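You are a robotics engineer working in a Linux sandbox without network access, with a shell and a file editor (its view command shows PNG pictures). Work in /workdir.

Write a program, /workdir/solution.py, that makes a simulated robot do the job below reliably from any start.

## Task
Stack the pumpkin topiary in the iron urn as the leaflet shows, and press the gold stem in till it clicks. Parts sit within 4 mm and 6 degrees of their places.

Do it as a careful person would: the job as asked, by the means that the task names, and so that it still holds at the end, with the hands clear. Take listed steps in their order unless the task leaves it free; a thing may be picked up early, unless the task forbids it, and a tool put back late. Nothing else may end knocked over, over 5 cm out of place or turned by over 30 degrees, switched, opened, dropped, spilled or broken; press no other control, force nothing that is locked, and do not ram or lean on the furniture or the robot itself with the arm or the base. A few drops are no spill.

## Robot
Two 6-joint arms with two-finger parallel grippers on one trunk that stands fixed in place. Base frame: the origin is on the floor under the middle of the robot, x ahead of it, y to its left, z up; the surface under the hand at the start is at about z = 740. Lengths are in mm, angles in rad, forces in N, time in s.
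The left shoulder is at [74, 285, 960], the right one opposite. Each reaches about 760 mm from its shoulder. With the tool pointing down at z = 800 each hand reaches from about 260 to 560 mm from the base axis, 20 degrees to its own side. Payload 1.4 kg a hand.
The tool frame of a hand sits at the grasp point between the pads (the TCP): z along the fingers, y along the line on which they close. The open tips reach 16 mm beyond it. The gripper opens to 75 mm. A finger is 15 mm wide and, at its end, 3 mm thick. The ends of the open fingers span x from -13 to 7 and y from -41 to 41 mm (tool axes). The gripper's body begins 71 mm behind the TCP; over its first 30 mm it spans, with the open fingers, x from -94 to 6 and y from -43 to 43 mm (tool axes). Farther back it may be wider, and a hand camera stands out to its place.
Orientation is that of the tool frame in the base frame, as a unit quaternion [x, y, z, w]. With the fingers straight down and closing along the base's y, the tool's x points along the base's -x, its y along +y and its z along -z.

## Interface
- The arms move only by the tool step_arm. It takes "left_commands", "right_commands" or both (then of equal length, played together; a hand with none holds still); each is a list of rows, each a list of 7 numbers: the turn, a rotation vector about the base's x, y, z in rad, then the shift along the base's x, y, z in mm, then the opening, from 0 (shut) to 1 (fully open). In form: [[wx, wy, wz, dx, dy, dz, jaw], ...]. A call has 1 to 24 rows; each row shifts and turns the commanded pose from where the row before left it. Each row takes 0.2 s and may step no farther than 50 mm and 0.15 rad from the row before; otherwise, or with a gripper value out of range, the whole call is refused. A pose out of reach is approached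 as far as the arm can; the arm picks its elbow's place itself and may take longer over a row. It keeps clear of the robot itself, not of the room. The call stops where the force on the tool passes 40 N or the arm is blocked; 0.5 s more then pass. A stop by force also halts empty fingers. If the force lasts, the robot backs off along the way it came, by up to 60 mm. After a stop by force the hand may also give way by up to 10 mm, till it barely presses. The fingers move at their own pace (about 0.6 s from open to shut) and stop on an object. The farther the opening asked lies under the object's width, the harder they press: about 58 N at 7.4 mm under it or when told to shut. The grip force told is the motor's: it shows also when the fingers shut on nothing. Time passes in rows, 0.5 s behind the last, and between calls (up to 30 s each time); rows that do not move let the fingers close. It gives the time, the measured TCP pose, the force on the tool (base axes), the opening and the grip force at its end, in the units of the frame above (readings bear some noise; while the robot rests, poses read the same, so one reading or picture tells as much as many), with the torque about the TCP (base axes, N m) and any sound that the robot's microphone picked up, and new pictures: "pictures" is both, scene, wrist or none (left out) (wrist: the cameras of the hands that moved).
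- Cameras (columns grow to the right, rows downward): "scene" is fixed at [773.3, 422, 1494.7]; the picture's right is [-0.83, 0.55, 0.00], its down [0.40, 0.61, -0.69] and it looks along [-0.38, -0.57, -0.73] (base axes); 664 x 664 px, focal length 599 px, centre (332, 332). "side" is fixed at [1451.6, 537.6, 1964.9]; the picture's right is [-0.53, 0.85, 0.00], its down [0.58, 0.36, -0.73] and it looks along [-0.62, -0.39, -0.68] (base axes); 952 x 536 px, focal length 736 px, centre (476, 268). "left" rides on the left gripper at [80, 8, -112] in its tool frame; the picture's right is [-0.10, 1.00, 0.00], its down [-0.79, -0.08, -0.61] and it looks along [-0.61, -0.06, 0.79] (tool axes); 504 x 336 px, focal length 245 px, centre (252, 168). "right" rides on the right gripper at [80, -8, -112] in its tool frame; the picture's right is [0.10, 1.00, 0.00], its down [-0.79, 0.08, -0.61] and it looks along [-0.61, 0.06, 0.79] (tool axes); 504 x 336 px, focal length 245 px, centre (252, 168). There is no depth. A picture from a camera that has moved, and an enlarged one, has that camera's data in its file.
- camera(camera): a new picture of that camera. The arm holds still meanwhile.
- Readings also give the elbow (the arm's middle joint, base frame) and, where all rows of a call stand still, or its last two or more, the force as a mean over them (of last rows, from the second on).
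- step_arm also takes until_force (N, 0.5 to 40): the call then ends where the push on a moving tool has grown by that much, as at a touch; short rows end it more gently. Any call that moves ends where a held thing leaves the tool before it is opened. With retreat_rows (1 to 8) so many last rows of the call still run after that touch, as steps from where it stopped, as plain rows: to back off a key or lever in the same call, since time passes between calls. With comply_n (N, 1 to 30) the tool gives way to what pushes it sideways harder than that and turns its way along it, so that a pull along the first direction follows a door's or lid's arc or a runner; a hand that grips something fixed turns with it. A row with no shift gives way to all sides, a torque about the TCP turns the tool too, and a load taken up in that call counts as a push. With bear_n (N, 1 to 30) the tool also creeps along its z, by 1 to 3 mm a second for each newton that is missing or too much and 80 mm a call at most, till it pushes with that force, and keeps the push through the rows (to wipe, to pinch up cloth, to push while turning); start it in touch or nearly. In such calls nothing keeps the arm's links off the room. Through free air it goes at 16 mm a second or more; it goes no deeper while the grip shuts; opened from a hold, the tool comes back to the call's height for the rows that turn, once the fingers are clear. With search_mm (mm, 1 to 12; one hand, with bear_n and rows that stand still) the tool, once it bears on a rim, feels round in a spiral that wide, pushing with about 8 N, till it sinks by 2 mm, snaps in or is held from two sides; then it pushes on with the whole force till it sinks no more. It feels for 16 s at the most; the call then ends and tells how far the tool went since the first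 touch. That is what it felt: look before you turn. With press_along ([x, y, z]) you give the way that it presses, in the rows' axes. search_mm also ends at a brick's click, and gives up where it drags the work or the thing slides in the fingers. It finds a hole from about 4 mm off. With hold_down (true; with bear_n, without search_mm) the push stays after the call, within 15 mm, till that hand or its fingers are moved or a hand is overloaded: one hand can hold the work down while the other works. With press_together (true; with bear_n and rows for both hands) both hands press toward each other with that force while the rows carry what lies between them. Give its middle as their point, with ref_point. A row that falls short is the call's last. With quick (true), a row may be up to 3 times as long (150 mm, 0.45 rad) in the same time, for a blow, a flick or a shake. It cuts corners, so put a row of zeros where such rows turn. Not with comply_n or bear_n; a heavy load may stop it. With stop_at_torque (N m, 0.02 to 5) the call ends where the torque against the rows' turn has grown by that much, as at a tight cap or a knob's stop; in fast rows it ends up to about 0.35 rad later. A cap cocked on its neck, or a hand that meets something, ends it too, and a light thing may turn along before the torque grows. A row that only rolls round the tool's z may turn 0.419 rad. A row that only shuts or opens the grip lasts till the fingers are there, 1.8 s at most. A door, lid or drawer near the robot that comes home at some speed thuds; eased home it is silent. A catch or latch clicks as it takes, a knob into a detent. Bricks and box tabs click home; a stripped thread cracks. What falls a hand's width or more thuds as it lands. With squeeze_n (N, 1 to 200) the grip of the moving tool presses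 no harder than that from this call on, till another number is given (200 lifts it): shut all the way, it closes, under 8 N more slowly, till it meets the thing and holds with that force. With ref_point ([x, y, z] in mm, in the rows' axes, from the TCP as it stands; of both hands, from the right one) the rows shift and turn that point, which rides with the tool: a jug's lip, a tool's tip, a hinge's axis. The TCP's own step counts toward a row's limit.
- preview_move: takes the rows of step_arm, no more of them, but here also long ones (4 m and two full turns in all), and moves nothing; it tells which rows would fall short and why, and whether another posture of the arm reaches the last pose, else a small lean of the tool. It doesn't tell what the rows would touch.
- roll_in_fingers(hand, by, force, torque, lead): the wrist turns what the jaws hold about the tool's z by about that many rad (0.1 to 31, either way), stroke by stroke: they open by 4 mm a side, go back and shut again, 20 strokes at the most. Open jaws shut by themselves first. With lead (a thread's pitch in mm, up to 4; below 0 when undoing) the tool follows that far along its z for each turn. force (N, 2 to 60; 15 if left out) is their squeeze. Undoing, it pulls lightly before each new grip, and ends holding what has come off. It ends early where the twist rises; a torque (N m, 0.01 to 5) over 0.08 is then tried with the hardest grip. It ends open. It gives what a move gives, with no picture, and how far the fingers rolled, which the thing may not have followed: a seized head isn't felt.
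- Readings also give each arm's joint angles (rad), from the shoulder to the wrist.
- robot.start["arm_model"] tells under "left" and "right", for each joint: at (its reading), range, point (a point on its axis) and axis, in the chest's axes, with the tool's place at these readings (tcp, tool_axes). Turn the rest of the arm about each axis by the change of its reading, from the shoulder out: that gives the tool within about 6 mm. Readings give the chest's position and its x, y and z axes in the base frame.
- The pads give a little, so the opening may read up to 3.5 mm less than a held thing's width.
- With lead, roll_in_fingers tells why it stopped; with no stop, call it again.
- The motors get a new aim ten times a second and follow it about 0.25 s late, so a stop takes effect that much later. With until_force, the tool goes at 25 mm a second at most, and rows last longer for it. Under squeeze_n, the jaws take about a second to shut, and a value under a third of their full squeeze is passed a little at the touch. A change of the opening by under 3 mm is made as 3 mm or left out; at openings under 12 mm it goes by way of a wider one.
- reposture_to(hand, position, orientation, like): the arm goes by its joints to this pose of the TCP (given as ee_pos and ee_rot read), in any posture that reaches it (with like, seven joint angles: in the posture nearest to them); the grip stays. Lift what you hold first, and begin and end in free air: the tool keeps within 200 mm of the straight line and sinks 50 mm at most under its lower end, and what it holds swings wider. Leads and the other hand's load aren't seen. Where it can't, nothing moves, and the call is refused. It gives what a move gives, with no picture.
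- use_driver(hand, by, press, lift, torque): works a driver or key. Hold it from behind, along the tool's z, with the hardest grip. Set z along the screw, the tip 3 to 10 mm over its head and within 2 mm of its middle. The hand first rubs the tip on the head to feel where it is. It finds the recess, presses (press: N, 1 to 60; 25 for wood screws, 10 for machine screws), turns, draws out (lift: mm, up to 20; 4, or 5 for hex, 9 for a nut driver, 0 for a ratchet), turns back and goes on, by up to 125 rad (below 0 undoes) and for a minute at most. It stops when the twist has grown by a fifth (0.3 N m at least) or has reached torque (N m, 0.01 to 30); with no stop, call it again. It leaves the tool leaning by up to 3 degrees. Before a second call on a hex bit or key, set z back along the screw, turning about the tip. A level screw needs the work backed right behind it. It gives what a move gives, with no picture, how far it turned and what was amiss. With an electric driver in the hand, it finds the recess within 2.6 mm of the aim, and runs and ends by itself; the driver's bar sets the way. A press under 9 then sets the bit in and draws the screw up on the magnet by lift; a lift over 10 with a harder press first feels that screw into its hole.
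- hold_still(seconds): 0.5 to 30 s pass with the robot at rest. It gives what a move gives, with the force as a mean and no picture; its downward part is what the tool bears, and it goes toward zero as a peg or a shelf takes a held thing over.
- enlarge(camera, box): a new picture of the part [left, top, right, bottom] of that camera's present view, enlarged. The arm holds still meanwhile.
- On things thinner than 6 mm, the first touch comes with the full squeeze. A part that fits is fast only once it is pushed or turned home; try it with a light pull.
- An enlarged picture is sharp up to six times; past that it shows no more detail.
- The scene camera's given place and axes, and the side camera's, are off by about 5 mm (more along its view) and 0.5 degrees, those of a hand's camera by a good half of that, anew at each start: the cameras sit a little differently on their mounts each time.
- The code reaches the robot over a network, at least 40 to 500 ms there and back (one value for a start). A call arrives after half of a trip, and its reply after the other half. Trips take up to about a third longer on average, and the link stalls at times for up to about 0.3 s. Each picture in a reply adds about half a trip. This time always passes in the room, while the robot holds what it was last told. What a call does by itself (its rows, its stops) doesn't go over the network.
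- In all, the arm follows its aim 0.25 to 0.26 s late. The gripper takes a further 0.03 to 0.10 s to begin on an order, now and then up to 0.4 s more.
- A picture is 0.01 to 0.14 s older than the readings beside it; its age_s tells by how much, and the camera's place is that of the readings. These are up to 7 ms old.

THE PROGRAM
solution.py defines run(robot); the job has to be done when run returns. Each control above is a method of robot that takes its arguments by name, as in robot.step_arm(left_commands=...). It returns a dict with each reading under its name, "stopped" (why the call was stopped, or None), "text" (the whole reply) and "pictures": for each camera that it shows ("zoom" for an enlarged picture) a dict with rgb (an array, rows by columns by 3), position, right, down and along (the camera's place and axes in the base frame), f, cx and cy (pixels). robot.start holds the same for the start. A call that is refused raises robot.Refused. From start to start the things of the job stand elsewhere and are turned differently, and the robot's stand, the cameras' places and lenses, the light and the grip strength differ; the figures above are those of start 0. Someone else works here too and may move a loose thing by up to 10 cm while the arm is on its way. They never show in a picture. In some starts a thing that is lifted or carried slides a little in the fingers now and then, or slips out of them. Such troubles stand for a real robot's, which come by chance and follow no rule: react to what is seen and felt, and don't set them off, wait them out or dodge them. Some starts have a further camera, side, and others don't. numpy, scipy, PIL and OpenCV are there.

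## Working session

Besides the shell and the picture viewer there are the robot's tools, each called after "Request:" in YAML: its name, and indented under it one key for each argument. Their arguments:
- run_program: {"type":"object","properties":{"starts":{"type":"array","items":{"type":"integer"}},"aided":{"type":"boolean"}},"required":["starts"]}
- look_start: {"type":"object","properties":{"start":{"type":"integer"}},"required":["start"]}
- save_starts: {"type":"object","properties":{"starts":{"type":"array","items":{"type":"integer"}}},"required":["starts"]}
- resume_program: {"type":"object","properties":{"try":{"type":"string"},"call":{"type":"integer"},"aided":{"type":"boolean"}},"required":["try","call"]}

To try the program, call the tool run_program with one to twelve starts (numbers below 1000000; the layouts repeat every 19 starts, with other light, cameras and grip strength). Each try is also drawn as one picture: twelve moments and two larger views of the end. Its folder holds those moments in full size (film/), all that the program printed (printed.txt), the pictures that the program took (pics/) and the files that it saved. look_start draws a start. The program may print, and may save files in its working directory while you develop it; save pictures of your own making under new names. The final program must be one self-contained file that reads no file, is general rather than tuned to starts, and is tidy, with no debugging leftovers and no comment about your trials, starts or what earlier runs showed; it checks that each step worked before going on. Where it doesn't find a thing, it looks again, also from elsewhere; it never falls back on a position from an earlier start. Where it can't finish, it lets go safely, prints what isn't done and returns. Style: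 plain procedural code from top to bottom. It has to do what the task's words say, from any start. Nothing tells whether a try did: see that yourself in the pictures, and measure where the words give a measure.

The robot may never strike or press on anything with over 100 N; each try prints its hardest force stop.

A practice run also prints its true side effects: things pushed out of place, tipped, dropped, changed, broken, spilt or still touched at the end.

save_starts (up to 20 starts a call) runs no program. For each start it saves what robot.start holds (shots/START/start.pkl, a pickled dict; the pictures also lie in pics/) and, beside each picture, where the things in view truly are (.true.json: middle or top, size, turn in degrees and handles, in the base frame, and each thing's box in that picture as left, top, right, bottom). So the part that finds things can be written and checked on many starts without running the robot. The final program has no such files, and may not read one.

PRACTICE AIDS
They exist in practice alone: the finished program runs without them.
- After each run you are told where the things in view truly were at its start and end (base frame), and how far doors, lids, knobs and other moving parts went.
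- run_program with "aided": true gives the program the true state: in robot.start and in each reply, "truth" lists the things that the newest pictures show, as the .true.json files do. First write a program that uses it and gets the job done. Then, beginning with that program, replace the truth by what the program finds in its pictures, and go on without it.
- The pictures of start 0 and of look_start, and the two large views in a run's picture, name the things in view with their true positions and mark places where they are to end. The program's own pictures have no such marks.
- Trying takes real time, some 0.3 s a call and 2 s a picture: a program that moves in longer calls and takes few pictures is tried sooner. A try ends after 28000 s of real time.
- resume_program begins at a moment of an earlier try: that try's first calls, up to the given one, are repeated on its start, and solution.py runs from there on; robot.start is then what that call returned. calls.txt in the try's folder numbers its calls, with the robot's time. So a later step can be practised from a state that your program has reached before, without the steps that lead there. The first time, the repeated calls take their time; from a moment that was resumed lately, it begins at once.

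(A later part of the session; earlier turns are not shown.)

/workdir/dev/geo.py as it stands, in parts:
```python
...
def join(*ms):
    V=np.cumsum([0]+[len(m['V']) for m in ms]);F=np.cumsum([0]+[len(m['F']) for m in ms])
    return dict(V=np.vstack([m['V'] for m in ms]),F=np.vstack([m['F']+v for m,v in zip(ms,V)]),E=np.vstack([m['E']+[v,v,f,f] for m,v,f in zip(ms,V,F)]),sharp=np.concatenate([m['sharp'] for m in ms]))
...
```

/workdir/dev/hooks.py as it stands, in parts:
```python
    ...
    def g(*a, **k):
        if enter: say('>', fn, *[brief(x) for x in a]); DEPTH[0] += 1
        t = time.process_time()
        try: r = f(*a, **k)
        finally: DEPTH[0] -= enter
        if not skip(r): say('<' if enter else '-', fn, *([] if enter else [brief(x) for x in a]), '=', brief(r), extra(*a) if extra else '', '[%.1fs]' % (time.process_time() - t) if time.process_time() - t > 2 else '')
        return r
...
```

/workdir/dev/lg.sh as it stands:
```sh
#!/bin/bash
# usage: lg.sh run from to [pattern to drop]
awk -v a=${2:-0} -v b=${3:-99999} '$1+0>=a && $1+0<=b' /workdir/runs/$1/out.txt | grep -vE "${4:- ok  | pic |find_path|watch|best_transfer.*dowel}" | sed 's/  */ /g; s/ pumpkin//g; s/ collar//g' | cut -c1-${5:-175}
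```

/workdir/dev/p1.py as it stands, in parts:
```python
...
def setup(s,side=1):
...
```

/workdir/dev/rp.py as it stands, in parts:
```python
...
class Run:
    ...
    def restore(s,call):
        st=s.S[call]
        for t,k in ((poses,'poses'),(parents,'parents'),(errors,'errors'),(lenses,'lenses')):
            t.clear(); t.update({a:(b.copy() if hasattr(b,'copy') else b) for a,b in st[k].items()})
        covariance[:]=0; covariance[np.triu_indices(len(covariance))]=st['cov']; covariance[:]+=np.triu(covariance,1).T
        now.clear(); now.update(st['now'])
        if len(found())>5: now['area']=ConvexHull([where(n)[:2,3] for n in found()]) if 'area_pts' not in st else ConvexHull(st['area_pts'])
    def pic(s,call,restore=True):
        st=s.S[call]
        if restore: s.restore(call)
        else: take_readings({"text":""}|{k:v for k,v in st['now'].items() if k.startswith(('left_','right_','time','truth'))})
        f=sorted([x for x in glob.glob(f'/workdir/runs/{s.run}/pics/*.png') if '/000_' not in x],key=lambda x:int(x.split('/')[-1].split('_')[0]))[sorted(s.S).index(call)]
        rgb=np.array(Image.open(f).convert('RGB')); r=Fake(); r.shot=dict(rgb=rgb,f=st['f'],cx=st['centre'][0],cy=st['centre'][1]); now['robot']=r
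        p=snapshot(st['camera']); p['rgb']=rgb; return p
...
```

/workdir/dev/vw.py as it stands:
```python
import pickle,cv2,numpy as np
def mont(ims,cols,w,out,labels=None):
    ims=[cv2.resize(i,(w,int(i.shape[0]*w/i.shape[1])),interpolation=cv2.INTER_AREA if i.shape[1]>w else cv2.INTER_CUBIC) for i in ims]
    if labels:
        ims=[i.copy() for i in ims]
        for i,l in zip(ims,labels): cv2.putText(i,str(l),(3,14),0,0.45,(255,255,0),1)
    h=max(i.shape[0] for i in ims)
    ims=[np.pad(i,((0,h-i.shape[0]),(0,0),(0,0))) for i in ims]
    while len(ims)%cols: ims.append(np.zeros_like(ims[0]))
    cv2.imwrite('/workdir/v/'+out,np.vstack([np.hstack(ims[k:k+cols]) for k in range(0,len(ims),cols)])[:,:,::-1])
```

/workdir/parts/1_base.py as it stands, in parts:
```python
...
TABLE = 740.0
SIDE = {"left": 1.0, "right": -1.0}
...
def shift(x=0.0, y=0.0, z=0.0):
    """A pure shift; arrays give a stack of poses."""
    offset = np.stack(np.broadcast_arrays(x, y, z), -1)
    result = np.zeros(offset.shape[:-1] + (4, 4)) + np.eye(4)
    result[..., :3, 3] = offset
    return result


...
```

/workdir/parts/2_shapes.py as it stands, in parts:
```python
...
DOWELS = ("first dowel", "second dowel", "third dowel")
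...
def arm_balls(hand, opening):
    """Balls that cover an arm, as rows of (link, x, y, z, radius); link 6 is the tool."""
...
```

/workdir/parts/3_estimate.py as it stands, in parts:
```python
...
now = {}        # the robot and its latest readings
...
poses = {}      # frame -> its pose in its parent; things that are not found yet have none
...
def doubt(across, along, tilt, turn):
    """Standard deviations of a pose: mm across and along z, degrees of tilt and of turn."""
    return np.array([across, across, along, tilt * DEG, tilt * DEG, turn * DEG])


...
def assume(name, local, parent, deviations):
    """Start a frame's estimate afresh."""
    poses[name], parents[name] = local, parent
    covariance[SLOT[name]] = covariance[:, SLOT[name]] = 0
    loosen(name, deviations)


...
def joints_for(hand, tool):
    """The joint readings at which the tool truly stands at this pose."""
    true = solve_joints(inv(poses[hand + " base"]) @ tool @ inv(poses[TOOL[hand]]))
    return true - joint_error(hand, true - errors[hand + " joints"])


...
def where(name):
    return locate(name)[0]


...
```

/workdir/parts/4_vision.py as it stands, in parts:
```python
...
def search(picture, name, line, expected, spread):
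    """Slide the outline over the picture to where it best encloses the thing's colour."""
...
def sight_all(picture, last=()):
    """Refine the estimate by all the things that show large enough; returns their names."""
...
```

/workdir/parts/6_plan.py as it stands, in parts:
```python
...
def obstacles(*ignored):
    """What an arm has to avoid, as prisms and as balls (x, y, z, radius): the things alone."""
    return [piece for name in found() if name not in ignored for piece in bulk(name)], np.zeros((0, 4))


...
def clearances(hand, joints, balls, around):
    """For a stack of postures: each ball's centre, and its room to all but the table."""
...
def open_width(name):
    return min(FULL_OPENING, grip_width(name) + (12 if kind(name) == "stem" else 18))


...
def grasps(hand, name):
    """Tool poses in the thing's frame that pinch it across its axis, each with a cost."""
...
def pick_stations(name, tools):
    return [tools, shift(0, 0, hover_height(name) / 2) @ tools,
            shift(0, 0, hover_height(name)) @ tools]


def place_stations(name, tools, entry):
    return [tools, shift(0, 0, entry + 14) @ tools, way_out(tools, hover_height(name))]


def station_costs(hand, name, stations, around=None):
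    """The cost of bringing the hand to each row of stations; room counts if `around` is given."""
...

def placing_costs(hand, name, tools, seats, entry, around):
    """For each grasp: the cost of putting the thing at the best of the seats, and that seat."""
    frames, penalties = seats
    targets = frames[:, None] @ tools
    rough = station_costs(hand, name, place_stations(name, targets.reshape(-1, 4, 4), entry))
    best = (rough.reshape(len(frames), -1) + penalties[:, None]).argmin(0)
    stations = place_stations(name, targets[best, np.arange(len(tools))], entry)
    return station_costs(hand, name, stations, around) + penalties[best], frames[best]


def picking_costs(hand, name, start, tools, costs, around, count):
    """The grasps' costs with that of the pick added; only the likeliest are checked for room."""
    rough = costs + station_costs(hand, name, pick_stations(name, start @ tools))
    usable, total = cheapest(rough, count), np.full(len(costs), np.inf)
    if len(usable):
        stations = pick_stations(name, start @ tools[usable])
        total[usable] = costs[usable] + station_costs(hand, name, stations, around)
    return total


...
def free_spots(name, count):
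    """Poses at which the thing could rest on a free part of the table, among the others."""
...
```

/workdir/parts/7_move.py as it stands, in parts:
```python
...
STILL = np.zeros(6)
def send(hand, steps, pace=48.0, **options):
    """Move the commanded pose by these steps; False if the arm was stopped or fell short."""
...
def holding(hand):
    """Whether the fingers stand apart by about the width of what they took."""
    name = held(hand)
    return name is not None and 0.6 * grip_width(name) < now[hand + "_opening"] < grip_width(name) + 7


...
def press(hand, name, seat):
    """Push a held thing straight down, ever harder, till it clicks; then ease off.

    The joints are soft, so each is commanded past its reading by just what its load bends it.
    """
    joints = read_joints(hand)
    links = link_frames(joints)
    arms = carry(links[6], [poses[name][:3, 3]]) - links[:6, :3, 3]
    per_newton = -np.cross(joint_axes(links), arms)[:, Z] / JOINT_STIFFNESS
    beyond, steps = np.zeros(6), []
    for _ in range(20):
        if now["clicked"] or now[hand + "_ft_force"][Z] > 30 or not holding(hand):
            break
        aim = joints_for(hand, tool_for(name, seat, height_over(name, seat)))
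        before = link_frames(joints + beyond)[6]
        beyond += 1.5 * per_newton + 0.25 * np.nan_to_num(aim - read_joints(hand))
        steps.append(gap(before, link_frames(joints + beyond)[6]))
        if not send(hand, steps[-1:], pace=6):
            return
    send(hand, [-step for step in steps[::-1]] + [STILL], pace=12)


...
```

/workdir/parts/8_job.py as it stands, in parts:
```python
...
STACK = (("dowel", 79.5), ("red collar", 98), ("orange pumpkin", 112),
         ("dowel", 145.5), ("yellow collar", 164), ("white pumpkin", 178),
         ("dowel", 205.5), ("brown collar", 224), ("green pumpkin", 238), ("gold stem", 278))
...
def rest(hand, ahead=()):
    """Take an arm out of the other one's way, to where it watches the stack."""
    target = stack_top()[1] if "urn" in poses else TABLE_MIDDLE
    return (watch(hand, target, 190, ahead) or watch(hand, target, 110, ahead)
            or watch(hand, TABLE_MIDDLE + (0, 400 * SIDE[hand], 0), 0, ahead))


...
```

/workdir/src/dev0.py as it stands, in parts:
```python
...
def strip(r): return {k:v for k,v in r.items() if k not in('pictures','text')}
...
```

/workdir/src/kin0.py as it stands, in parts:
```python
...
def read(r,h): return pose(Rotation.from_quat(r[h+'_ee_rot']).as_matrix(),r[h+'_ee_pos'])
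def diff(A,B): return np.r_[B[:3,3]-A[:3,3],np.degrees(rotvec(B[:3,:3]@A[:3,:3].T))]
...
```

```bash
cd /workdir && dev/lg.sh 013_start10 732.3 740.7 " ok  | pic " 330;  dev/lg.sh 013_start3 706.9 714.7 " ok  | pic " 330; for s in 1 14 4 8 11 18; do echo == $s; awk '/> press/{p=1} p&&/step|!!|press/{print} /< press/{p=0}' runs/013_start$s/out.txt | sed 's/  */ /g; s/step \[[^]]*\]//' | cut -c1-110 | tail -14; done
```

```text
 732.3 step [-0.9 -0.4 7.7 0.5 -1.2 -0. ] F [0.5, 0.3, 0.0] off [-0.5 0.5 1.4 0.2 -0.5 -0.1]
 732.3 < lower = None off [-0.5 0.5 1.4 0.2 -0.5 -0.1] 
 732.3 > press right gold stem P[ 573.2 2.8 1018.2]/3/-174
 734.0 step [ 0.5 0.5 -18.1 -1.5 3. 0.2] F [0.3, 0.3, 0.5] off [-0.7 1. 1. 0.2 -0.3 -0.2]
 735.5 step [ -0.2 0. -18.2 -1.5 2.9 0.2] F [0.9, 1.3, 2.7] off [ 0.1 -1.1 -0.3 -0.1 -0.1 -0.2]
 737.0 step [ -1.1 0.2 -18.2 -1.4 2.9 0.2] F [0.0, 0.2, 3.9] off [ 0.1 -0.7 -1. -0.2 0.1 -0.2]
 738.6 step [ -1.8 -0.3 -18.1 -1.4 2.8 0.2] F [-1.2, -0.8, 6.1] off [ 0.5 -0.7 -2.5 -0.4 0.2 -0.2]
 738.6 !! 598 stopped in row 4 (right hand): the arm was blocked; the commanded pose is now the measured one ['stopped in row 4 (right hand): the arm was blocked; the commanded pose is now the measured one']
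 740.6 step [ -2.6 -0.6 -18.1 -1.3 2.8 0.2] F [0.6, -0.2, 0.1] off [-0.3 -0.8 6.4 0.5 -1.3 -0.3]
 740.6 < press = None off [-0.3 -0.8 6.4 0.5 -1.3 -0.3] 
 706.9 step [ 1.1 0.3 7.9 0.4 -1. 0. ] F [-0.9, 0.3, -0.5] off [0.2 0.2 1.1 0. 0.1 0.1]
 706.9 < lower = None off [0.2 0.2 1.1 0. 0.1 0.1] 
 706.9 > press right gold stem P[ 630.2 5.2 1018.3]/0/178
 708.3 step [ -1.5 -0.5 -20.4 -1.4 3. 0. ] F [-1.1, -0.8, 2.0] off [ 0.3 0.6 0.1 0.1 -0. 0.1]
 709.6 step [ -2.3 -1. -20.2 -1.4 3.1 0. ] F [-0.7, -0.5, 4.5] off [ 0.5 0.5 -0.8 -0.2 0.1 0.2]
 711.2 step [ -3.2 -1.4 -20.1 -1.3 3. -0. ] F [-2.3, -1.7, 5.6] off [ 0.4 0.9 -2.1 -0.2 0. 0.1]
 712.6 step [ -4. -1.9 -19.8 -1.3 3.1 -0. ] F [-0.8, -0.3, 5.9] off [ 0.5 0.6 -2.8 -0.3 0.2 0.3]
 712.6 !! 645 stopped in row 4 (right hand): the arm was blocked; the commanded pose is now the measured one ['stopped in row 4 (right hand): the arm was blocked; the commanded pose is now the measured one']
 714.6 step [ -4.8 -2.1 -19.6 -1.3 3. -0. ] F [0.4, -0.4, -0.4] off [ 1.7 1.5 6.3 0.4 -1.6 -0. ]
 714.6 < press = None off [ 1.7 1.5 6.3 0.4 -1.6 -0. ] 
== 1
 952.3  F [0.5, 0.0, 1.9] off [ 0.4 0.2 -0.2 0.6 -0.2 0.3]
 953.6  F [-1.8, -1.8, 4.2] off [ 0.4 -0.5 -1.2 0.3 -0.1 0. ]
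 955.1  F [-0.3, -0.4, 5.3] off [ 0.2 0.8 -1.5 0.2 0. 0.2]
 956.4  F [-0.3, -0.8, 8.2] off [-0.1 0.5 -2.2 -0.2 0. 0.1]
 957.6  F [-0.6, -0.7, 8.2] off [ 0.5 0.1 -2.9 -0.3 0.2 -0. ]
 958.9  F [-0.8, 0.8, 11.1] off [ 0.3 -0. -3.9 -0.6 0.2 0. ]
 960.2  F [-0.3, -1.3, 11.5] off [-0.1 0.3 -4.9 -0.7 0.3 0.1]
 961.5  F [0.2, -0.5, 14.1] off [-0.5 0.6 -5.6 -0.6 0.3 0.2]
 962.8  F [0.1, 0.0, 14.9] off [-0.4 0.3 -6. -0.7 0.3 -0. ]
 964.2  F [0.2, -2.2, 16.9] off [-1.5 1.5 -6.7 -0.5 0.3 0.2]
 964.2 !! 648 None ['heard: snap']
 965.5  F [-0.1, -0.3, 17.7] off [ -0.9 -0.5 -10.1 -1. 0.5 0. ]
 969.0  F [0.3, -0.2, -0.1] off [-0.3 0.9 -0.2 0.5 -0.3 0.1]
 969.0 < press = None off [-0.3 0.9 -0.2 0.5 -0.3 0.1] 
== 14
 752.2 > press left gold stem P[ 402.4 28.7 1018.2]/0/120
 753.6  F [0.3, -1.4, 1.3] off [ 0.7 -0.5 1. -0.4 -0.3 0.1]
 755.0  F [1.0, -0.4, 3.7] off [ 0.3 -0.1 0.2 -0.3 -0.3 0.1]
 756.1  F [0.3, -1.1, 4.8] off [-0.2 -1. -0.4 -0.1 -0.1 -0.1]
 757.3  F [0.2, -1.8, 6.2] off [ 0.3 -0.5 -0.9 -0. 0. -0.1]
 758.5  F [1.2, -1.3, 8.5] off [-1.1 -1.3 -1.3 0.1 0. -0.1]
 759.6  F [0.4, 0.5, 9.4] off [-0.6 -0. -2.4 0.4 0.4 -0. ]
 760.8  F [-0.4, -0.4, 10.8] off [-0.4 0.3 -3.3 0.3 0.4 -0.1]
 762.0  F [-0.1, 0.4, 11.4] off [-0.4 0.7 -3.9 0.2 0.3 -0.1]
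 763.2  F [-0.5, 0.2, 14.1] off [-1.1 -0.6 -4.3 0.3 0.2 -0.3]
 763.2 !! 545 None ['heard: snap']
 764.3  F [0.2, -0.2, 15.6] off [-0.7 0.1 -5.6 0.5 0.4 -0.1]
 767.9  F [-1.6, 1.7, 0.2] off [ 1. 0.2 0.4 -0.5 -0.3 0.2]
 767.9 < press = None off [ 1. 0.2 0.4 -0.5 -0.3 0.2] 
== 4
 715.8  F [-0.8, -1.0, 4.0] off [ 1.1 0.9 -0. -0.1 -0.4 0. ]
 716.8  F [1.9, 0.3, 4.3] off [ 0.4 -0.1 -0.4 0.1 -0.2 -0.1]
 717.8  F [0.5, -0.9, 5.3] off [ 0.7 0.7 -1.2 0.2 -0. 0.3]
 718.8  F [-0.1, -0.6, 7.6] off [ 0.8 0.4 -2.6 0.2 0.2 0.2]
 719.9  F [1.6, 0.1, 7.5] off [ 1. 0.5 -4.5 0.4 0.5 0.2]
 720.9  F [1.0, -0.1, 9.2] off [ 1. 0.6 -5.4 0.2 0.1 0.2]
 721.9  F [-0.5, -0.6, 10.3] off [ 0.7 0.9 -7.1 0.3 0.5 0.4]
 723.0  F [-0.6, 0.5, 11.6] off [ 1.1 0. -7.8 0.4 0.4 0.1]
 724.0  F [0.5, 0.0, 11.8] off [ 1.6 1. -8.4 0.3 0.2 0.3]
 725.1  F [0.5, -0.2, 14.0] off [ 1.8 0.6 -9.4 0.4 0.4 0.1]
 725.1 !! 574 None ['heard: snap']
 726.1  F [1.6, -0.8, 15.2] off [ 0.8 0.8 -11.5 0.3 0.2 0.3]
 729.1  F [0.6, 0.4, -0.4] off [ 0.4 0.4 -0.2 -0.1 -0.6 0.3]
 729.1 < press = None off [ 0.4 0.4 -0.2 -0.1 -0.6 0.3] 
== 8
 590.6  F [-0.2, 0.1, 2.7] off [ 0.1 -0.2 0.6 0.2 -0.4 0.2]
 591.9  F [-1.0, -0.2, 4.4] off [ 0.4 -0.5 -0.1 -0. -0.6 0.2]
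 592.9  F [1.1, 0.9, 4.5] off [-0.1 -0.2 -0.2 0. -0.2 0.2]
 593.8  F [-0.3, 0.1, 5.6] off [-1. 0.4 -1. 0. -0.2 0.4]
 594.8  F [1.7, -0.6, 7.9] off [-1.4 0.6 -1.6 -0.1 -0.1 0.4]
 595.8  F [-0.3, -0.3, 9.7] off [-1.3 0.3 -2.6 -0.3 -0.1 0.4]
 596.7  F [0.2, -0.2, 10.2] off [-1.9 0.1 -3.5 -0.4 0.2 0.5]
 597.7  F [-1.2, -0.7, 11.5] off [-2.6 0.8 -4.3 -0.4 0.4 0.8]
 598.6  F [-0.9, -0.5, 14.2] off [-2.3 0.8 -4.9 -0.5 0.5 0.8]
 599.6  F [-1.2, -0.9, 14.6] off [-2.2 1. -5.3 -0.4 0.5 0.9]
 599.6 !! 539 None ['heard: snap']
 600.6  F [-1.3, -0.3, 15.9] off [-2.3 0.1 -7.6 -0.6 0.9 0.8]
 603.5  F [0.0, 0.4, 0.6] off [ 0.4 -0.3 -0.4 -0. -0.3 0.1]
 603.5 < press = None off [ 0.4 -0.3 -0.4 -0. -0.3 0.1] 
== 11
1868.8  F [-0.2, 0.3, 0.4] off [ 3.6 0.5 6.7 -0.9 -2.2 0.7]
1868.8 < press = None off [ 3.6 0.5 6.7 -0.9 -2.2 0.7] 
1902.5 > press left gold stem P[ 466. 273.5 1018.2]/0/143
1904.0  F [0.3, 0.0, 3.1] off [ 1.1 0.1 1.5 -0.1 -0.6 -0.2]
1905.8  F [-0.9, 1.2, 1.8] off [ 0.9 0.5 0.8 0. -0.1 -0.1]
1907.2  F [0.0, -0.3, 4.5] off [ 0.8 -0.3 0.4 -0.1 -0. -0.2]
1908.7  F [-1.0, 0.7, 5.9] off [ 0.6 0.2 -0.1 -0.1 -0.1 -0. ]
1910.2  F [-0.6, 0.8, 6.9] off [ 0.1 -0.4 -0.7 0.1 0. -0. ]
1911.7  F [0.3, 0.4, 8.9] off [-0.5 0.2 -2.1 0.2 0.6 -0. ]
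1913.1  F [0.0, 0.5, 10.1] off [-0.4 0.6 -2.9 0.1 0.5 0.1]
1913.1 !! 1309 None ['heard: snap']
1914.7  F [-0.8, -0.2, 12.9] off [-0.8 0.4 -4.1 0.4 0.6 -0.1]
1918.9  F [-0.3, 0.5, 0.7] off [ 0.6 0.8 1. -0.2 -0.5 0.3]
1918.9 < press = None off [ 0.6 0.8 1. -0.2 -0.5 0.3] 
== 18
 932.1  F [-0.3, 0.3, -0.4] off [ 5.1 -1.7 7.6 -0.3 -2.5 -0.7]
 932.1 < press = None off [ 5.1 -1.7 7.6 -0.3 -2.5 -0.7] 
 954.3 > press left gold stem P[ 490.1 185.2 1018.2]/0/98
 955.8  F [-1.2, -0.1, 2.4] off [ 0.6 1.5 -0.1 0.1 -0.2 0. ]
 957.1  F [0.4, 0.3, 3.4] off [ 0.5 0.6 -0.5 0. -0.3 0.1]
 958.5  F [-0.1, 0.3, 4.4] off [ 0.1 0.9 -1.2 0.1 -0.1 0.2]
 959.9  F [0.4, 0.4, 6.1] off [-0.2 1.9 -1.8 0.1 0.2 0.2]
 961.4  F [-1.0, -0.8, 6.9] off [-0.6 1.6 -3.1 0.1 0.2 0.1]
 962.8  F [-0.1, -0.1, 8.6] off [-1.1 0.7 -3.9 0.1 0.5 -0.1]
 964.2  F [0.1, 0.6, 9.6] off [-1.4 0.3 -5.8 0. 0.6 0.1]
 964.2 !! 702 None ['heard: snap']
 965.5  F [1.0, 0.4, 11.3] off [-1. 1.8 -6.7 0.1 0.7 0.4]
 969.7  F [0.2, -0.6, 0.4] off [ 0.7 1.6 0.2 0. -0.4 0.1]
 969.7 < press = None off [ 0.7 1.6 0.2 0. -0.4 0.1] 
```

```bash
cd /workdir && cat > /tmp/b1.py <<'E'
import re,numpy as np,glob
for f in sorted(glob.glob('/workdir/runs/013_start*/out.txt')):
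    p=False;n=0
    for l in open(f):
        if '> press' in l: p=True;S=[];F=[];O=[];ev='';t=l.split()[0]
        elif p and '!!' in l: ev+=' %d:'%(len(S)+1)+('snap' if 'snap' in l else re.search(r'row \d+',l)[0]+(' blocked' if 'blocked' in l else l[20:100]))
        elif p and ' step ' in l:
            m=re.search(r'step \[(.*?)\] F (\[.*?\]) +off \[(.*?)\]',l); S.append(np.array(m[1].split(),float));F.append(eval(m[2])[2]);O.append(float(m[3].split()[2]))
        elif '< press' in l:
            p=False;n+=1
            if 'snap' in ev: S=S[:-1];F=F[:-1];O=O[:-1]
            S=np.array(S)
            if n<5 or 'snap' in ev: print(f[18:26],t,len(S),'step',np.linalg.norm(S[-1,:3]).round(1),'tot',np.linalg.norm(S.sum(0)[:3]).round(),np.linalg.norm(S.sum(0)[3:]).round(1),'F',max(F),'dz',np.diff(O).round(1)[-5:],ev)
E
python /tmp/b1.py
```

```text
start1/o 949.7 12 step 10.4 tot 127.0 26.9 F 17.7 dz [-1.  -0.7 -0.4 -0.7 -3.4]  12:snap
start10/ 732.3 5 step 18.3 tot 91.0 16.1 F 6.1 dz [-1.3 -0.7 -1.5  8.9]  5:row 4 blocked
start10/ 771.5 5 step 18.1 tot 90.0 16.1 F 5.6 dz [-0.9 -0.2 -1.2  8.4]  5:row 4 blocked
start10/ 810.7 5 step 18.3 tot 91.0 15.5 F 5.1 dz [-1.2 -0.7 -0.7  7.4]  5:row 4 blocked
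start10/ 850.4 5 step 18.2 tot 90.0 16.2 F 5.9 dz [-1.  -0.8 -1.1  7.9]  5:row 4 blocked
start11/ 912.3 8 step 12.1 tot 97.0 21.3 F 8.8 dz [-0.2 -0.8 -1.2 -0.5 11.3]  8:row 3 blocked
start11/ 959.6 9 step 12.1 tot 110.0 24.4 F 11.6 dz [-0.6 -1.5 -0.5 -0.5 12.6]  9:row 3 blocked
start11/ 1013.0 8 step 12.1 tot 97.0 21.6 F 11.1 dz [-0.4 -0.9 -1.2 -0.5 11.8]  8:row 3 blocked
start11/ 1061.5 9 step 12.1 tot 109.0 23.9 F 11.6 dz [-1.  -1.1 -0.7 -0.4 12.1]  9:row 3 blocked
start11/ 1902.5 8 step 12.6 tot 102.0 21.7 F 12.9 dz [-0.5 -0.6 -1.4 -0.8 -1.2]  8:snap
start14/ 752.2 10 step 11.6 tot 118.0 25.9 F 15.6 dz [-1.1 -0.9 -0.6 -0.4 -1.3]  10:snap
start18/ 919.2 9 step 12.8 tot 118.0 23.8 F 11.3 dz [-0.9 -0.9 -1.4 -0.8 13.3]  9:row 3 blocked
start18/ 954.3 8 step 12.5 tot 101.0 20.6 F 11.3 dz [-0.6 -1.3 -0.8 -1.9 -0.9]  8:snap
start3/o 706.9 5 step 20.3 tot 102.0 16.6 F 5.9 dz [-0.9 -1.3 -0.7  9.1]  5:row 4 blocked
start3/o 743.2 5 step 20.2 tot 101.0 16.0 F 4.5 dz [-1.  -1.  -0.6  9.4]  5:row 4 blocked
start3/o 764.0 5 step 20.1 tot 101.0 16.7 F 5.5 dz [-1.2 -1.3 -0.2  9.7]  5:row 4 blocked
start3/o 796.8 5 step 20.2 tot 101.0 17.4 F 6.7 dz [-0.8 -0.6 -1.3  9.2]  5:row 4 blocked
start4/o 714.6 11 step 9.4 tot 102.0 23.4 F 15.2 dz [-1.7 -0.7 -0.6 -1.  -2.1]  11:snap
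start8/o 589.7 11 step 9.8 tot 109.0 25.8 F 15.9 dz [-0.9 -0.8 -0.6 -0.4 -2.3]  11:snap
```

```bash
cd /workdir && cat > dev/sum.py <<'E'
import re,glob,sys
for f in sorted(glob.glob('/workdir/runs/%s*/out.txt'%sys.argv[1])):
    o=[];last=''
    for l in open(f):
        w=l.split()
        if not w: continue
        t=w[0].split('.')[0]
        if '> add_part' in l: o.append('\n  '*0+'|'+w[3][:3])
        elif re.search(r'< (pick|insert|lay_down|find_again|find_stack|add_part) = False',l): o.append('%s!%s'%(w[2],t))
        elif '< line_up = None' in l: o.append('line!'+t)
        elif re.search(r'> (lay_down|put_aside|find_again|find_stack)',l): o.append(w[2]+'@'+t)
        elif '> lower' in l:
            if last=='lower': o.append('again@'+t)
            last='lower'
        elif '< insert' in l or '< lay_down' in l: last=''
        elif '!!' in l and 'snap' not in l: o.append('<%s@%s>'%('reach' if 'out of reach' in l else 'blocked' if 'blocked' in l else 'thud' if 'thud' in l else l[20:70].strip(),t))
        elif '- misfit' in l and float(re.search(r'= (\S+)',l)[1])>0.6: o.append('misfit%s@%s'%(re.search(r'= (\S+)',l)[1],t))
        elif '- holding' in l and o and not o[-1].startswith('lost'): o.append('lost@'+t)
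        elif 'Traceback' in l: o.append('CRASH')
        if '< insert' in l or '< lay_down' in l: last=''
    s=' '.join(o); print(f.split('/')[3][4:],s[:int(sys.argv[2]) if len(sys.argv)>2 else 420])
E
python dev/sum.py 013
```

```text
start0 |thi |red |ora |sec find_again@240 find_again!240 pick!240 find_again@253 |yel |whi |fir
start1 |fir |red |ora |sec |yel |whi |thi pick!579 |bro |gre |gol lay_down@849
start10 |fir |red |ora |sec |yel |whi misfit0.61@417 |thi |bro |gre again@641 |gol <blocked@738> again@750 <blocked@777> again@795 <blocked@816> again@832 <blocked@856> again@876 <blocked@900> insert!905 put_aside@905 lay_down@906 lay_down@960 <blocked@1043> again@1064 <blocked@1084> again@1095 <blocked@1115> again@1130 <blocked@1154> again@1166 <blocked@1190> insert!1194 put_aside@1194 lay_down@1196 <blocked@1292> again@130
start11 |thi |red |ora |sec |yel |whi |fir pick!519 |bro find_again@618 pick!618 |gre |gol lay_down@798 <blocked@922> again@936 <blocked@971> again@988 <blocked@1023> again@1038 <blocked@1073> again@1091 <blocked@1123> insert!1128 put_aside@1128 lay_down@1129 <blocked@1234> again@1258 <blocked@1285> again@1300 <blocked@1330> again@1346 <blocked@1373> again@1389 <blocked@1420> insert!1425 put_aside@1425 lay_down@1427 <blocked
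start14 |fir |red |ora |sec |yel |whi |thi |bro |gre |gol lay_down@636 lay_down!647 put_aside@647 lay_down@649
start18 |thi again@114 |red |ora |sec <thud@293> lost@297 line!297 lost@297 insert!297 put_aside@297 lost@299 find_again@305 find_again!305 lay_down@408 |yel |whi |fir |bro |gre |gol <blocked@930> again@941 misfit0.63@993 misfit0.61@993
start3 |sec |red |ora line!193 |thi |yel |whi find_again@349 pick!349 |fir |bro |gre line!571 |gol lay_down@622 <blocked@712> again@728 <blocked@748> again@758 <blocked@769> again@783 <blocked@802> again@814 <blocked@830> insert!834 put_aside@834 lay_down@835 <reach@883> <blocked@884> <reach@889> line!889 <blocked@889> <reach@893> line!894 <blocked@894> <reach@897> line!898 <blocked@898> <reach@903> line!904 <reach@904> <bl
start4 |thi |red |ora |sec |yel |whi <topped in row 8 (left hand): the held thing left t@342> lost@345 pick!345 put_aside@345 lost@346 find_again@354 |fir |bro |gre |gol lay_down@608 <topped in row 6 (left hand): the held thing left t@643> lost@645 pick!645 put_aside@645 lost@646 find_again@655
start6 |fir |red |ora |sec |yel |whi |thi |bro |gre |gol pick!634 lay_down@666 lay_down!676 put_aside@676 add_part!678
start8 |fir |red |ora |sec |yel |whi |thi |bro |gre |gol
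```

```bash
cd /workdir && cat > /tmp/b2.py <<'E'
exec(open('/workdir/dev/rp.py').read())
R=Run('013_start6'); c=max(R.S); R.restore(c); name='gold stem'; hand='right'
R.pic(c); look_=sight_all(R.pic(c),(name,)); print(c,now['time'],poses[name].round(2), where(name).round(2))
for drop in (0,4,12,30):
    spots=free_spots(name,400); tools=shift(0,0,drop)@spots@inv(poses[name])
    a=station_costs(hand,name,place_stations(name,tools,16)); b=station_costs(hand,name,place_stations(name,tools,16),obstacles(name))
    print(drop,len(spots),np.isfinite(a).sum(),np.isfinite(b).sum(),b.min(), b[a.argmin()], np.percentile(np.abs(tools[:,2,1]),[0,25,50,75]))
print(now['area'].min_bound,now['area'].max_bound)
E
python /tmp/b2.py 2>&1 | grep -v "fit "; dev/lg.sh 013_start6 676 680 "xxx" 200
```

```text
489 676.7 [[-0.09 -0.33 -0.94  2.82]
 [ 0.97 -0.24 -0.   -0.06]
 [-0.23 -0.91  0.34 11.16]
 [ 0.    0.    0.    1.  ]] [[  0.33   0.07   0.94 348.36]
 [  0.75  -0.62  -0.22 229.67]
 [  0.57   0.78  -0.26 787.48]
 [  0.     0.     0.     1.  ]]
0 400 31 22 1.8273786369085208 1.8273786369085208 [0.27 0.27 0.27 0.67]
4 400 26 19 1.823649551133219 1.823649551133219 [0.27 0.27 0.27 0.67]
12 400 25 17 1.8048604340865557 1.8048604340865557 [0.27 0.27 0.67 0.67]
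30 400 34 28 1.8059147562502635 1.8059147562502635 [0.27 0.27 0.27 0.67]
[ 321.59 -280.86] [615.   474.43]
 676.7 - travel right [ 1. 1.27 0.61 0.89 0.04 -1.31] = True tcp [349. 225.2 798.1] F [0.8, 0.0, 0.2] open 18.4 
 676.7 pic 489 right [163, 93, 336, 208]
 676.7 ok gold stem sup 0.83 col 0.81 sur 0.8 sh 0.89 e[-2.5 0.3 1.2] t104/105
 676.7 - reach right P[346.9 225.5 768.5]/164/162 2 = False miss [ -2.1 0.4 -29.5 -5.5 1.9 1.7] 
 676.7 < lay_down = False 
 676.7 > put_aside right
 678.7 < put_aside = None 
 678.7 < add_part = False [8.9s]
 678.7 errors {'left joints': array([ 0.3, -0.5, 0.5, 2.8, -1. , 0.1]), 'left sag': array([0. , 0.6, 0.1, 0.8, 1.1, 0. ]), 'right joints': array([ 0.1, -0.1, 0.2, 0.2, 0.1, -2.2]), 'right sag': array(
```

```bash
cd /workdir && cat >> /tmp/b2.py <<'E'
for drop in (0, 0, 4, 4, 12, 30):
    spots = free_spots(name, 400)
    seats = shift(0, 0, drop) @ spots, norm(spots[:, :3, 3] - where(name)[:3, 3], axis=1) / 300
    cost, seat = placing_costs(hand, name, inv(poses[name])[None], seats, 16, obstacles(name))
    print(cost, seat[0][:3,3], holding(hand))
    t=seat@inv(poses[name]); 
    for st in place_stations(name,t,16):
        q=joints_for(hand,st); b=arm_balls(hand,25); ce,r=clearances(hand,q,b,obstacles(name)); print('   ',q[0],r.min().round(1),b[r.argmin()],(ce[0,:,2]-b[:,4]-TABLE).min().round(1))
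E
python /tmp/b2.py 2>&1 | grep -v "fit " | tail -24; tail -4 runs/013_start6/calls.txt
```

```text
[inf] [334.81 151.41 749.6 ] True
    [ 0.92  1.1   1.04  0.74  0.13 -0.88] -15.2 [  6. -76. -28. -82.  22.] 1.7
    [ 0.92  1.05  1.01  0.82  0.13 -0.88] -2.9 [  6.  -82.  -26.5 -66.   17. ] 31.7
    [ 0.91  1.    1.04  0.84  0.13 -0.87] -1.4 [  6. -76. -28. -82.  22.] 48.8
[2.49] [334.38 187.61 749.6 ] True
    [ 1.01  1.08  1.08  0.71 -0.09 -1.67] 19.3 [  6. -76. -28. -82.  22.] 1.7
    [ 1.01  1.03  1.05  0.79 -0.09 -1.67] 18.7 [  6.  -82.  -26.5 -66.   17. ] 31.7
    [ 1.02  0.98  1.08  0.81 -0.09 -1.67] 28.4 [  6. -76.   0. -82.  22.] 48.8
[inf] [319.07 125.39 753.6 ] True
    [ 0.92  1.18  0.87  0.95  0.26 -0.25] -1.1 [  3.   0.   0. -37.  45.] 5.7
    [ 0.92  1.14  0.82  1.04  0.26 -0.25] -0.1 [   6.  -44.    0. -175.   42.] 35.7
    [ 0.91  1.1   0.82  1.08  0.26 -0.24] -2.7 [   6.  -44.    0. -175.   42.] 52.8
[inf] [355.62 157.98 753.6 ] True
    [ 0.9   1.15  0.93  0.79  0.1  -0.98] -22.0 [  6. -76. -28. -82.  22.] 5.7
    [ 0.9   1.11  0.89  0.87  0.1  -0.98] -7.1 [   6.  -44.    0. -175.   42.] 35.7
    [ 0.9   1.05  0.93  0.89  0.11 -0.97] -6.5 [  6. -76. -28. -82.  22.] 52.8
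[4.89] [358.8 189.9 761.6] True
    [ 0.97  1.15  0.89  0.82 -0.06 -1.56] 0.5 [  6.  -82.  -26.5 -66.   17. ] 13.7
    [ 0.97  1.11  0.84  0.9  -0.06 -1.56] 11.3 [  6.  -82.  -26.5 -66.   17. ] 43.7
    [ 0.97  1.06  0.88  0.92 -0.06 -1.56] 6.5 [  6. -76. -28. -82.  22.] 60.8
[2.6] [316.33 159.07 779.6 ] True
    [ 0.95  1.13  0.85  0.93  0.19 -0.64] 19.4 [   6.  -44.    0. -175.   42.] 31.7
    [ 0.95  1.11  0.78  1.03  0.19 -0.64] 20.9 [  6. -76. -28. -82.  22.] 61.7
    [ 0.94  1.06  0.79  1.06  0.19 -0.63] 14.9 [  6. -76. -28. -82.  22.] 78.8
487 672.9 s step_arm
488 676.7 s step_arm
489 677.0 s enlarge
490 678.7 s step_arm
```

```bash
cd /workdir && python - <<'E'
s=open('parts/6_plan.py').read()
a=s.index('def placing_costs('); b=s.index('def picking_costs(')
s=s[:a]+'''def placing_costs(hand, name, tools, seats, entry, around):
    """For each grasp: the cost of putting the thing at the best of the seats, and that seat."""
    frames, penalties = seats
    rough = [station_costs(hand, name, place_stations(name, frame @ tools, entry)) for frame in frames]
    tried = np.argsort(rough + penalties[:, None], 0)[:max(1, 2000 // len(tools))]
    stations = place_stations(name, (frames[tried] @ tools).reshape(-1, 4, 4), entry)
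    costs = station_costs(hand, name, stations, around).reshape(tried.shape) + penalties[tried]
    return costs.min(0), frames[tried[costs.argmin(0), np.arange(len(tools))]]


'''+s[b:]
open('parts/6_plan.py','w').write(s)
def sub(f,a,b):
    s=open(f).read(); assert s.count(a)==1,(f,a,s.count(a)); open(f,'w').write(s.replace(a,b))
sub('parts/7_move.py','''        if not send(hand, steps[-1:], pace=6):
            return
    send(hand, [-step for step in steps[::-1]] + [STILL], pace=12)
''','''        if not send(hand, steps[-1:]):
            return
    while steps and send(hand, [-steps.pop()]):
        pass
''')
E
ls runs/013_start0; cat > /tmp/b3.py <<'E'
exec(open('/workdir/dev/p1.py').read().split("if __name__")[0])
setup(0); [rest(h) for h in SIDE]
for m,z in STACK[:6]:
    if m!='dowel': assume(m,shift(0,0,z),'urn',doubt(1,1,1,1))
name=[d for d in DOWELS if where(d)[0,3]<180][0]; 
for d in DOWELS:
    if d!=name: del poses[d]
T=where(name).copy()
for dx in (0,-4,-8):
  poses[name]=shift(dx)@T
  for hand in SIDE:
    tools,costs=grasps(hand,name); st=pick_stations(name,where(name)@tools); rough=station_costs(hand,name,st); ok=np.isfinite(rough)
    if not ok.any(): print(hand,'none'); continue
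    b=arm_balls(hand,open_width(name)); R=np.array([clearances(hand,joints_for(hand,s[ok]),b,obstacles(name))[1] for s in st]); m=R.min((0,2))
    print(dx,hand,ok.sum(),(m>0.4).sum())
    for i in np.argsort(-m)[:3]:
        k,j=np.unravel_index(R[:,i].argmin(),R[:,i].shape); g=(where(name)@tools[ok][i])
        print('    ',m[i].round(1),'station',k,b[j],'z',g[:3,2],'x',g[:3,0],joints_for(hand,g),rough[ok][i].round(1))
E
python /tmp/b3.py
```

```text
calls.txt
film
film.png
out.txt
pics
printed.txt
solution.py
0 left 831 0
     -1.5 station 2 [  6.   -3.5 -15.3  13.5   1.8] z [-0.77 -0.39 -0.5 ] x [ 0.45  0.23 -0.87] [-1.12  1.36  0.59  1.15 -1.05 -1.52] 1.2
     -1.8 station 2 [  6.   -3.5 -15.3  13.5   1.8] z [-0.73 -0.37 -0.57] x [ 0.51  0.26 -0.82] [-1.14  1.33  0.61  1.14 -0.96 -1.49] 1.1
     -3.0 station 2 [ 6.   5.  15.3 13.5  1.8] z [-0.51 -0.26 -0.82] x [-0.73 -0.37  0.57] [-1.11  1.39  0.54  1.19 -0.61  1.59] 1.2
0 right 2101 46
     4.6 station 2 [ 6.   5.  15.3 13.5  1.8] z [-0.82 -0.   -0.57] x [-0.57 -0.    0.82] [ 0.21  0.96  1.95  1.18  0.17 -0.12] 0.0
     4.3 station 2 [ 6.   5.  15.3 13.5  1.8] z [-0.77  0.   -0.64] x [-0.64 -0.    0.77] [ 0.22  0.87  2.02  1.11  0.17 -0.14] 0.0
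     4.0 station 2 [ 6.   5.  15.3 13.5  1.8] z [-0.71 -0.   -0.71] x [-0.71  0.    0.71] [ 0.22  0.78  2.09  1.04  0.16 -0.16] 0.0
-4 left 845 0
     -3.8 station 2 [ 6.   5.  15.3 13.5  1.8] z [-0.45 -0.23 -0.87] x [-0.77 -0.39  0.5 ] [-1.14  1.35  0.59  1.18 -0.52  1.62] 1.0
     -3.8 station 2 [ 6.   5.  15.3 13.5  1.8] z [-0.51 -0.26 -0.82] x [-0.73 -0.37  0.57] [-1.12  1.37  0.59  1.16 -0.61  1.59] 1.0
     -3.8 station 2 [ 6.   5.  15.3 13.5  1.8] z [-0.45 -0.23 -0.87] x [-0.77 -0.39  0.5 ] [-1.14  1.35  0.6   1.17 -0.52  1.62] 1.0
-4 right 2088 1
     0.6 station 2 [ 6.   5.  15.3 13.5  1.8] z [-0.82 -0.   -0.57] x [-0.57 -0.    0.82] [ 0.21  0.95  1.97  1.17  0.18 -0.12] 0.0
     0.3 station 2 [ 6.   5.  15.3 13.5  1.8] z [-0.77  0.   -0.64] x [-0.64 -0.    0.77] [ 0.22  0.86  2.04  1.1   0.17 -0.14] 0.0
     0.0 station 2 [ 6.   5.  15.3 13.5  1.8] z [-0.71 -0.   -0.71] x [-0.71  0.    0.71] [ 0.23  0.77  2.11  1.03  0.16 -0.16] 0.0
-8 left 854 0
     -4.5 station 1 [  6.  -15.  -16.6   0.    3. ] z [-0.81 -0.41 -0.42] x [ 0.38  0.19 -0.91] [-1.12  1.35  0.67  1.09 -1.13 -1.53] 1.1
     -5.0 station 1 [   6.  -44.    0. -175.   42.] z [-0.57 -0.29 -0.77] x [-0.68 -0.35  0.64] [-1.11  1.38  0.63  1.13 -0.7   1.58] 0.9
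     -5.0 station 1 [ 6.   4.  16.6  0.   3. ] z [-0.51 -0.26 -0.82] x [-0.73 -0.37  0.57] [-1.12  1.35  0.64  1.14 -0.61  1.6 ] 0.8
-8 right 2076 0
     -3.4 station 2 [ 6.   5.  15.3 13.5  1.8] z [-0.82 -0.   -0.57] x [-0.57 -0.    0.82] [ 0.22  0.94  1.99  1.16  0.18 -0.13] 0.0
     -3.6 station 0 [  6.  -41.   21.9 -32.    9. ] z [-0.87 -0.   -0.5 ] x [-0.5   0.    0.87] [ 0.21  1.03  1.92  1.23  0.18 -0.11] 0.1
     -3.7 station 2 [ 6.   5.  15.3 13.5  1.8] z [-0.77  0.   -0.64] x [-0.64 -0.    0.77] [ 0.22  0.86  2.06  1.08  0.17 -0.14] 0.0
```

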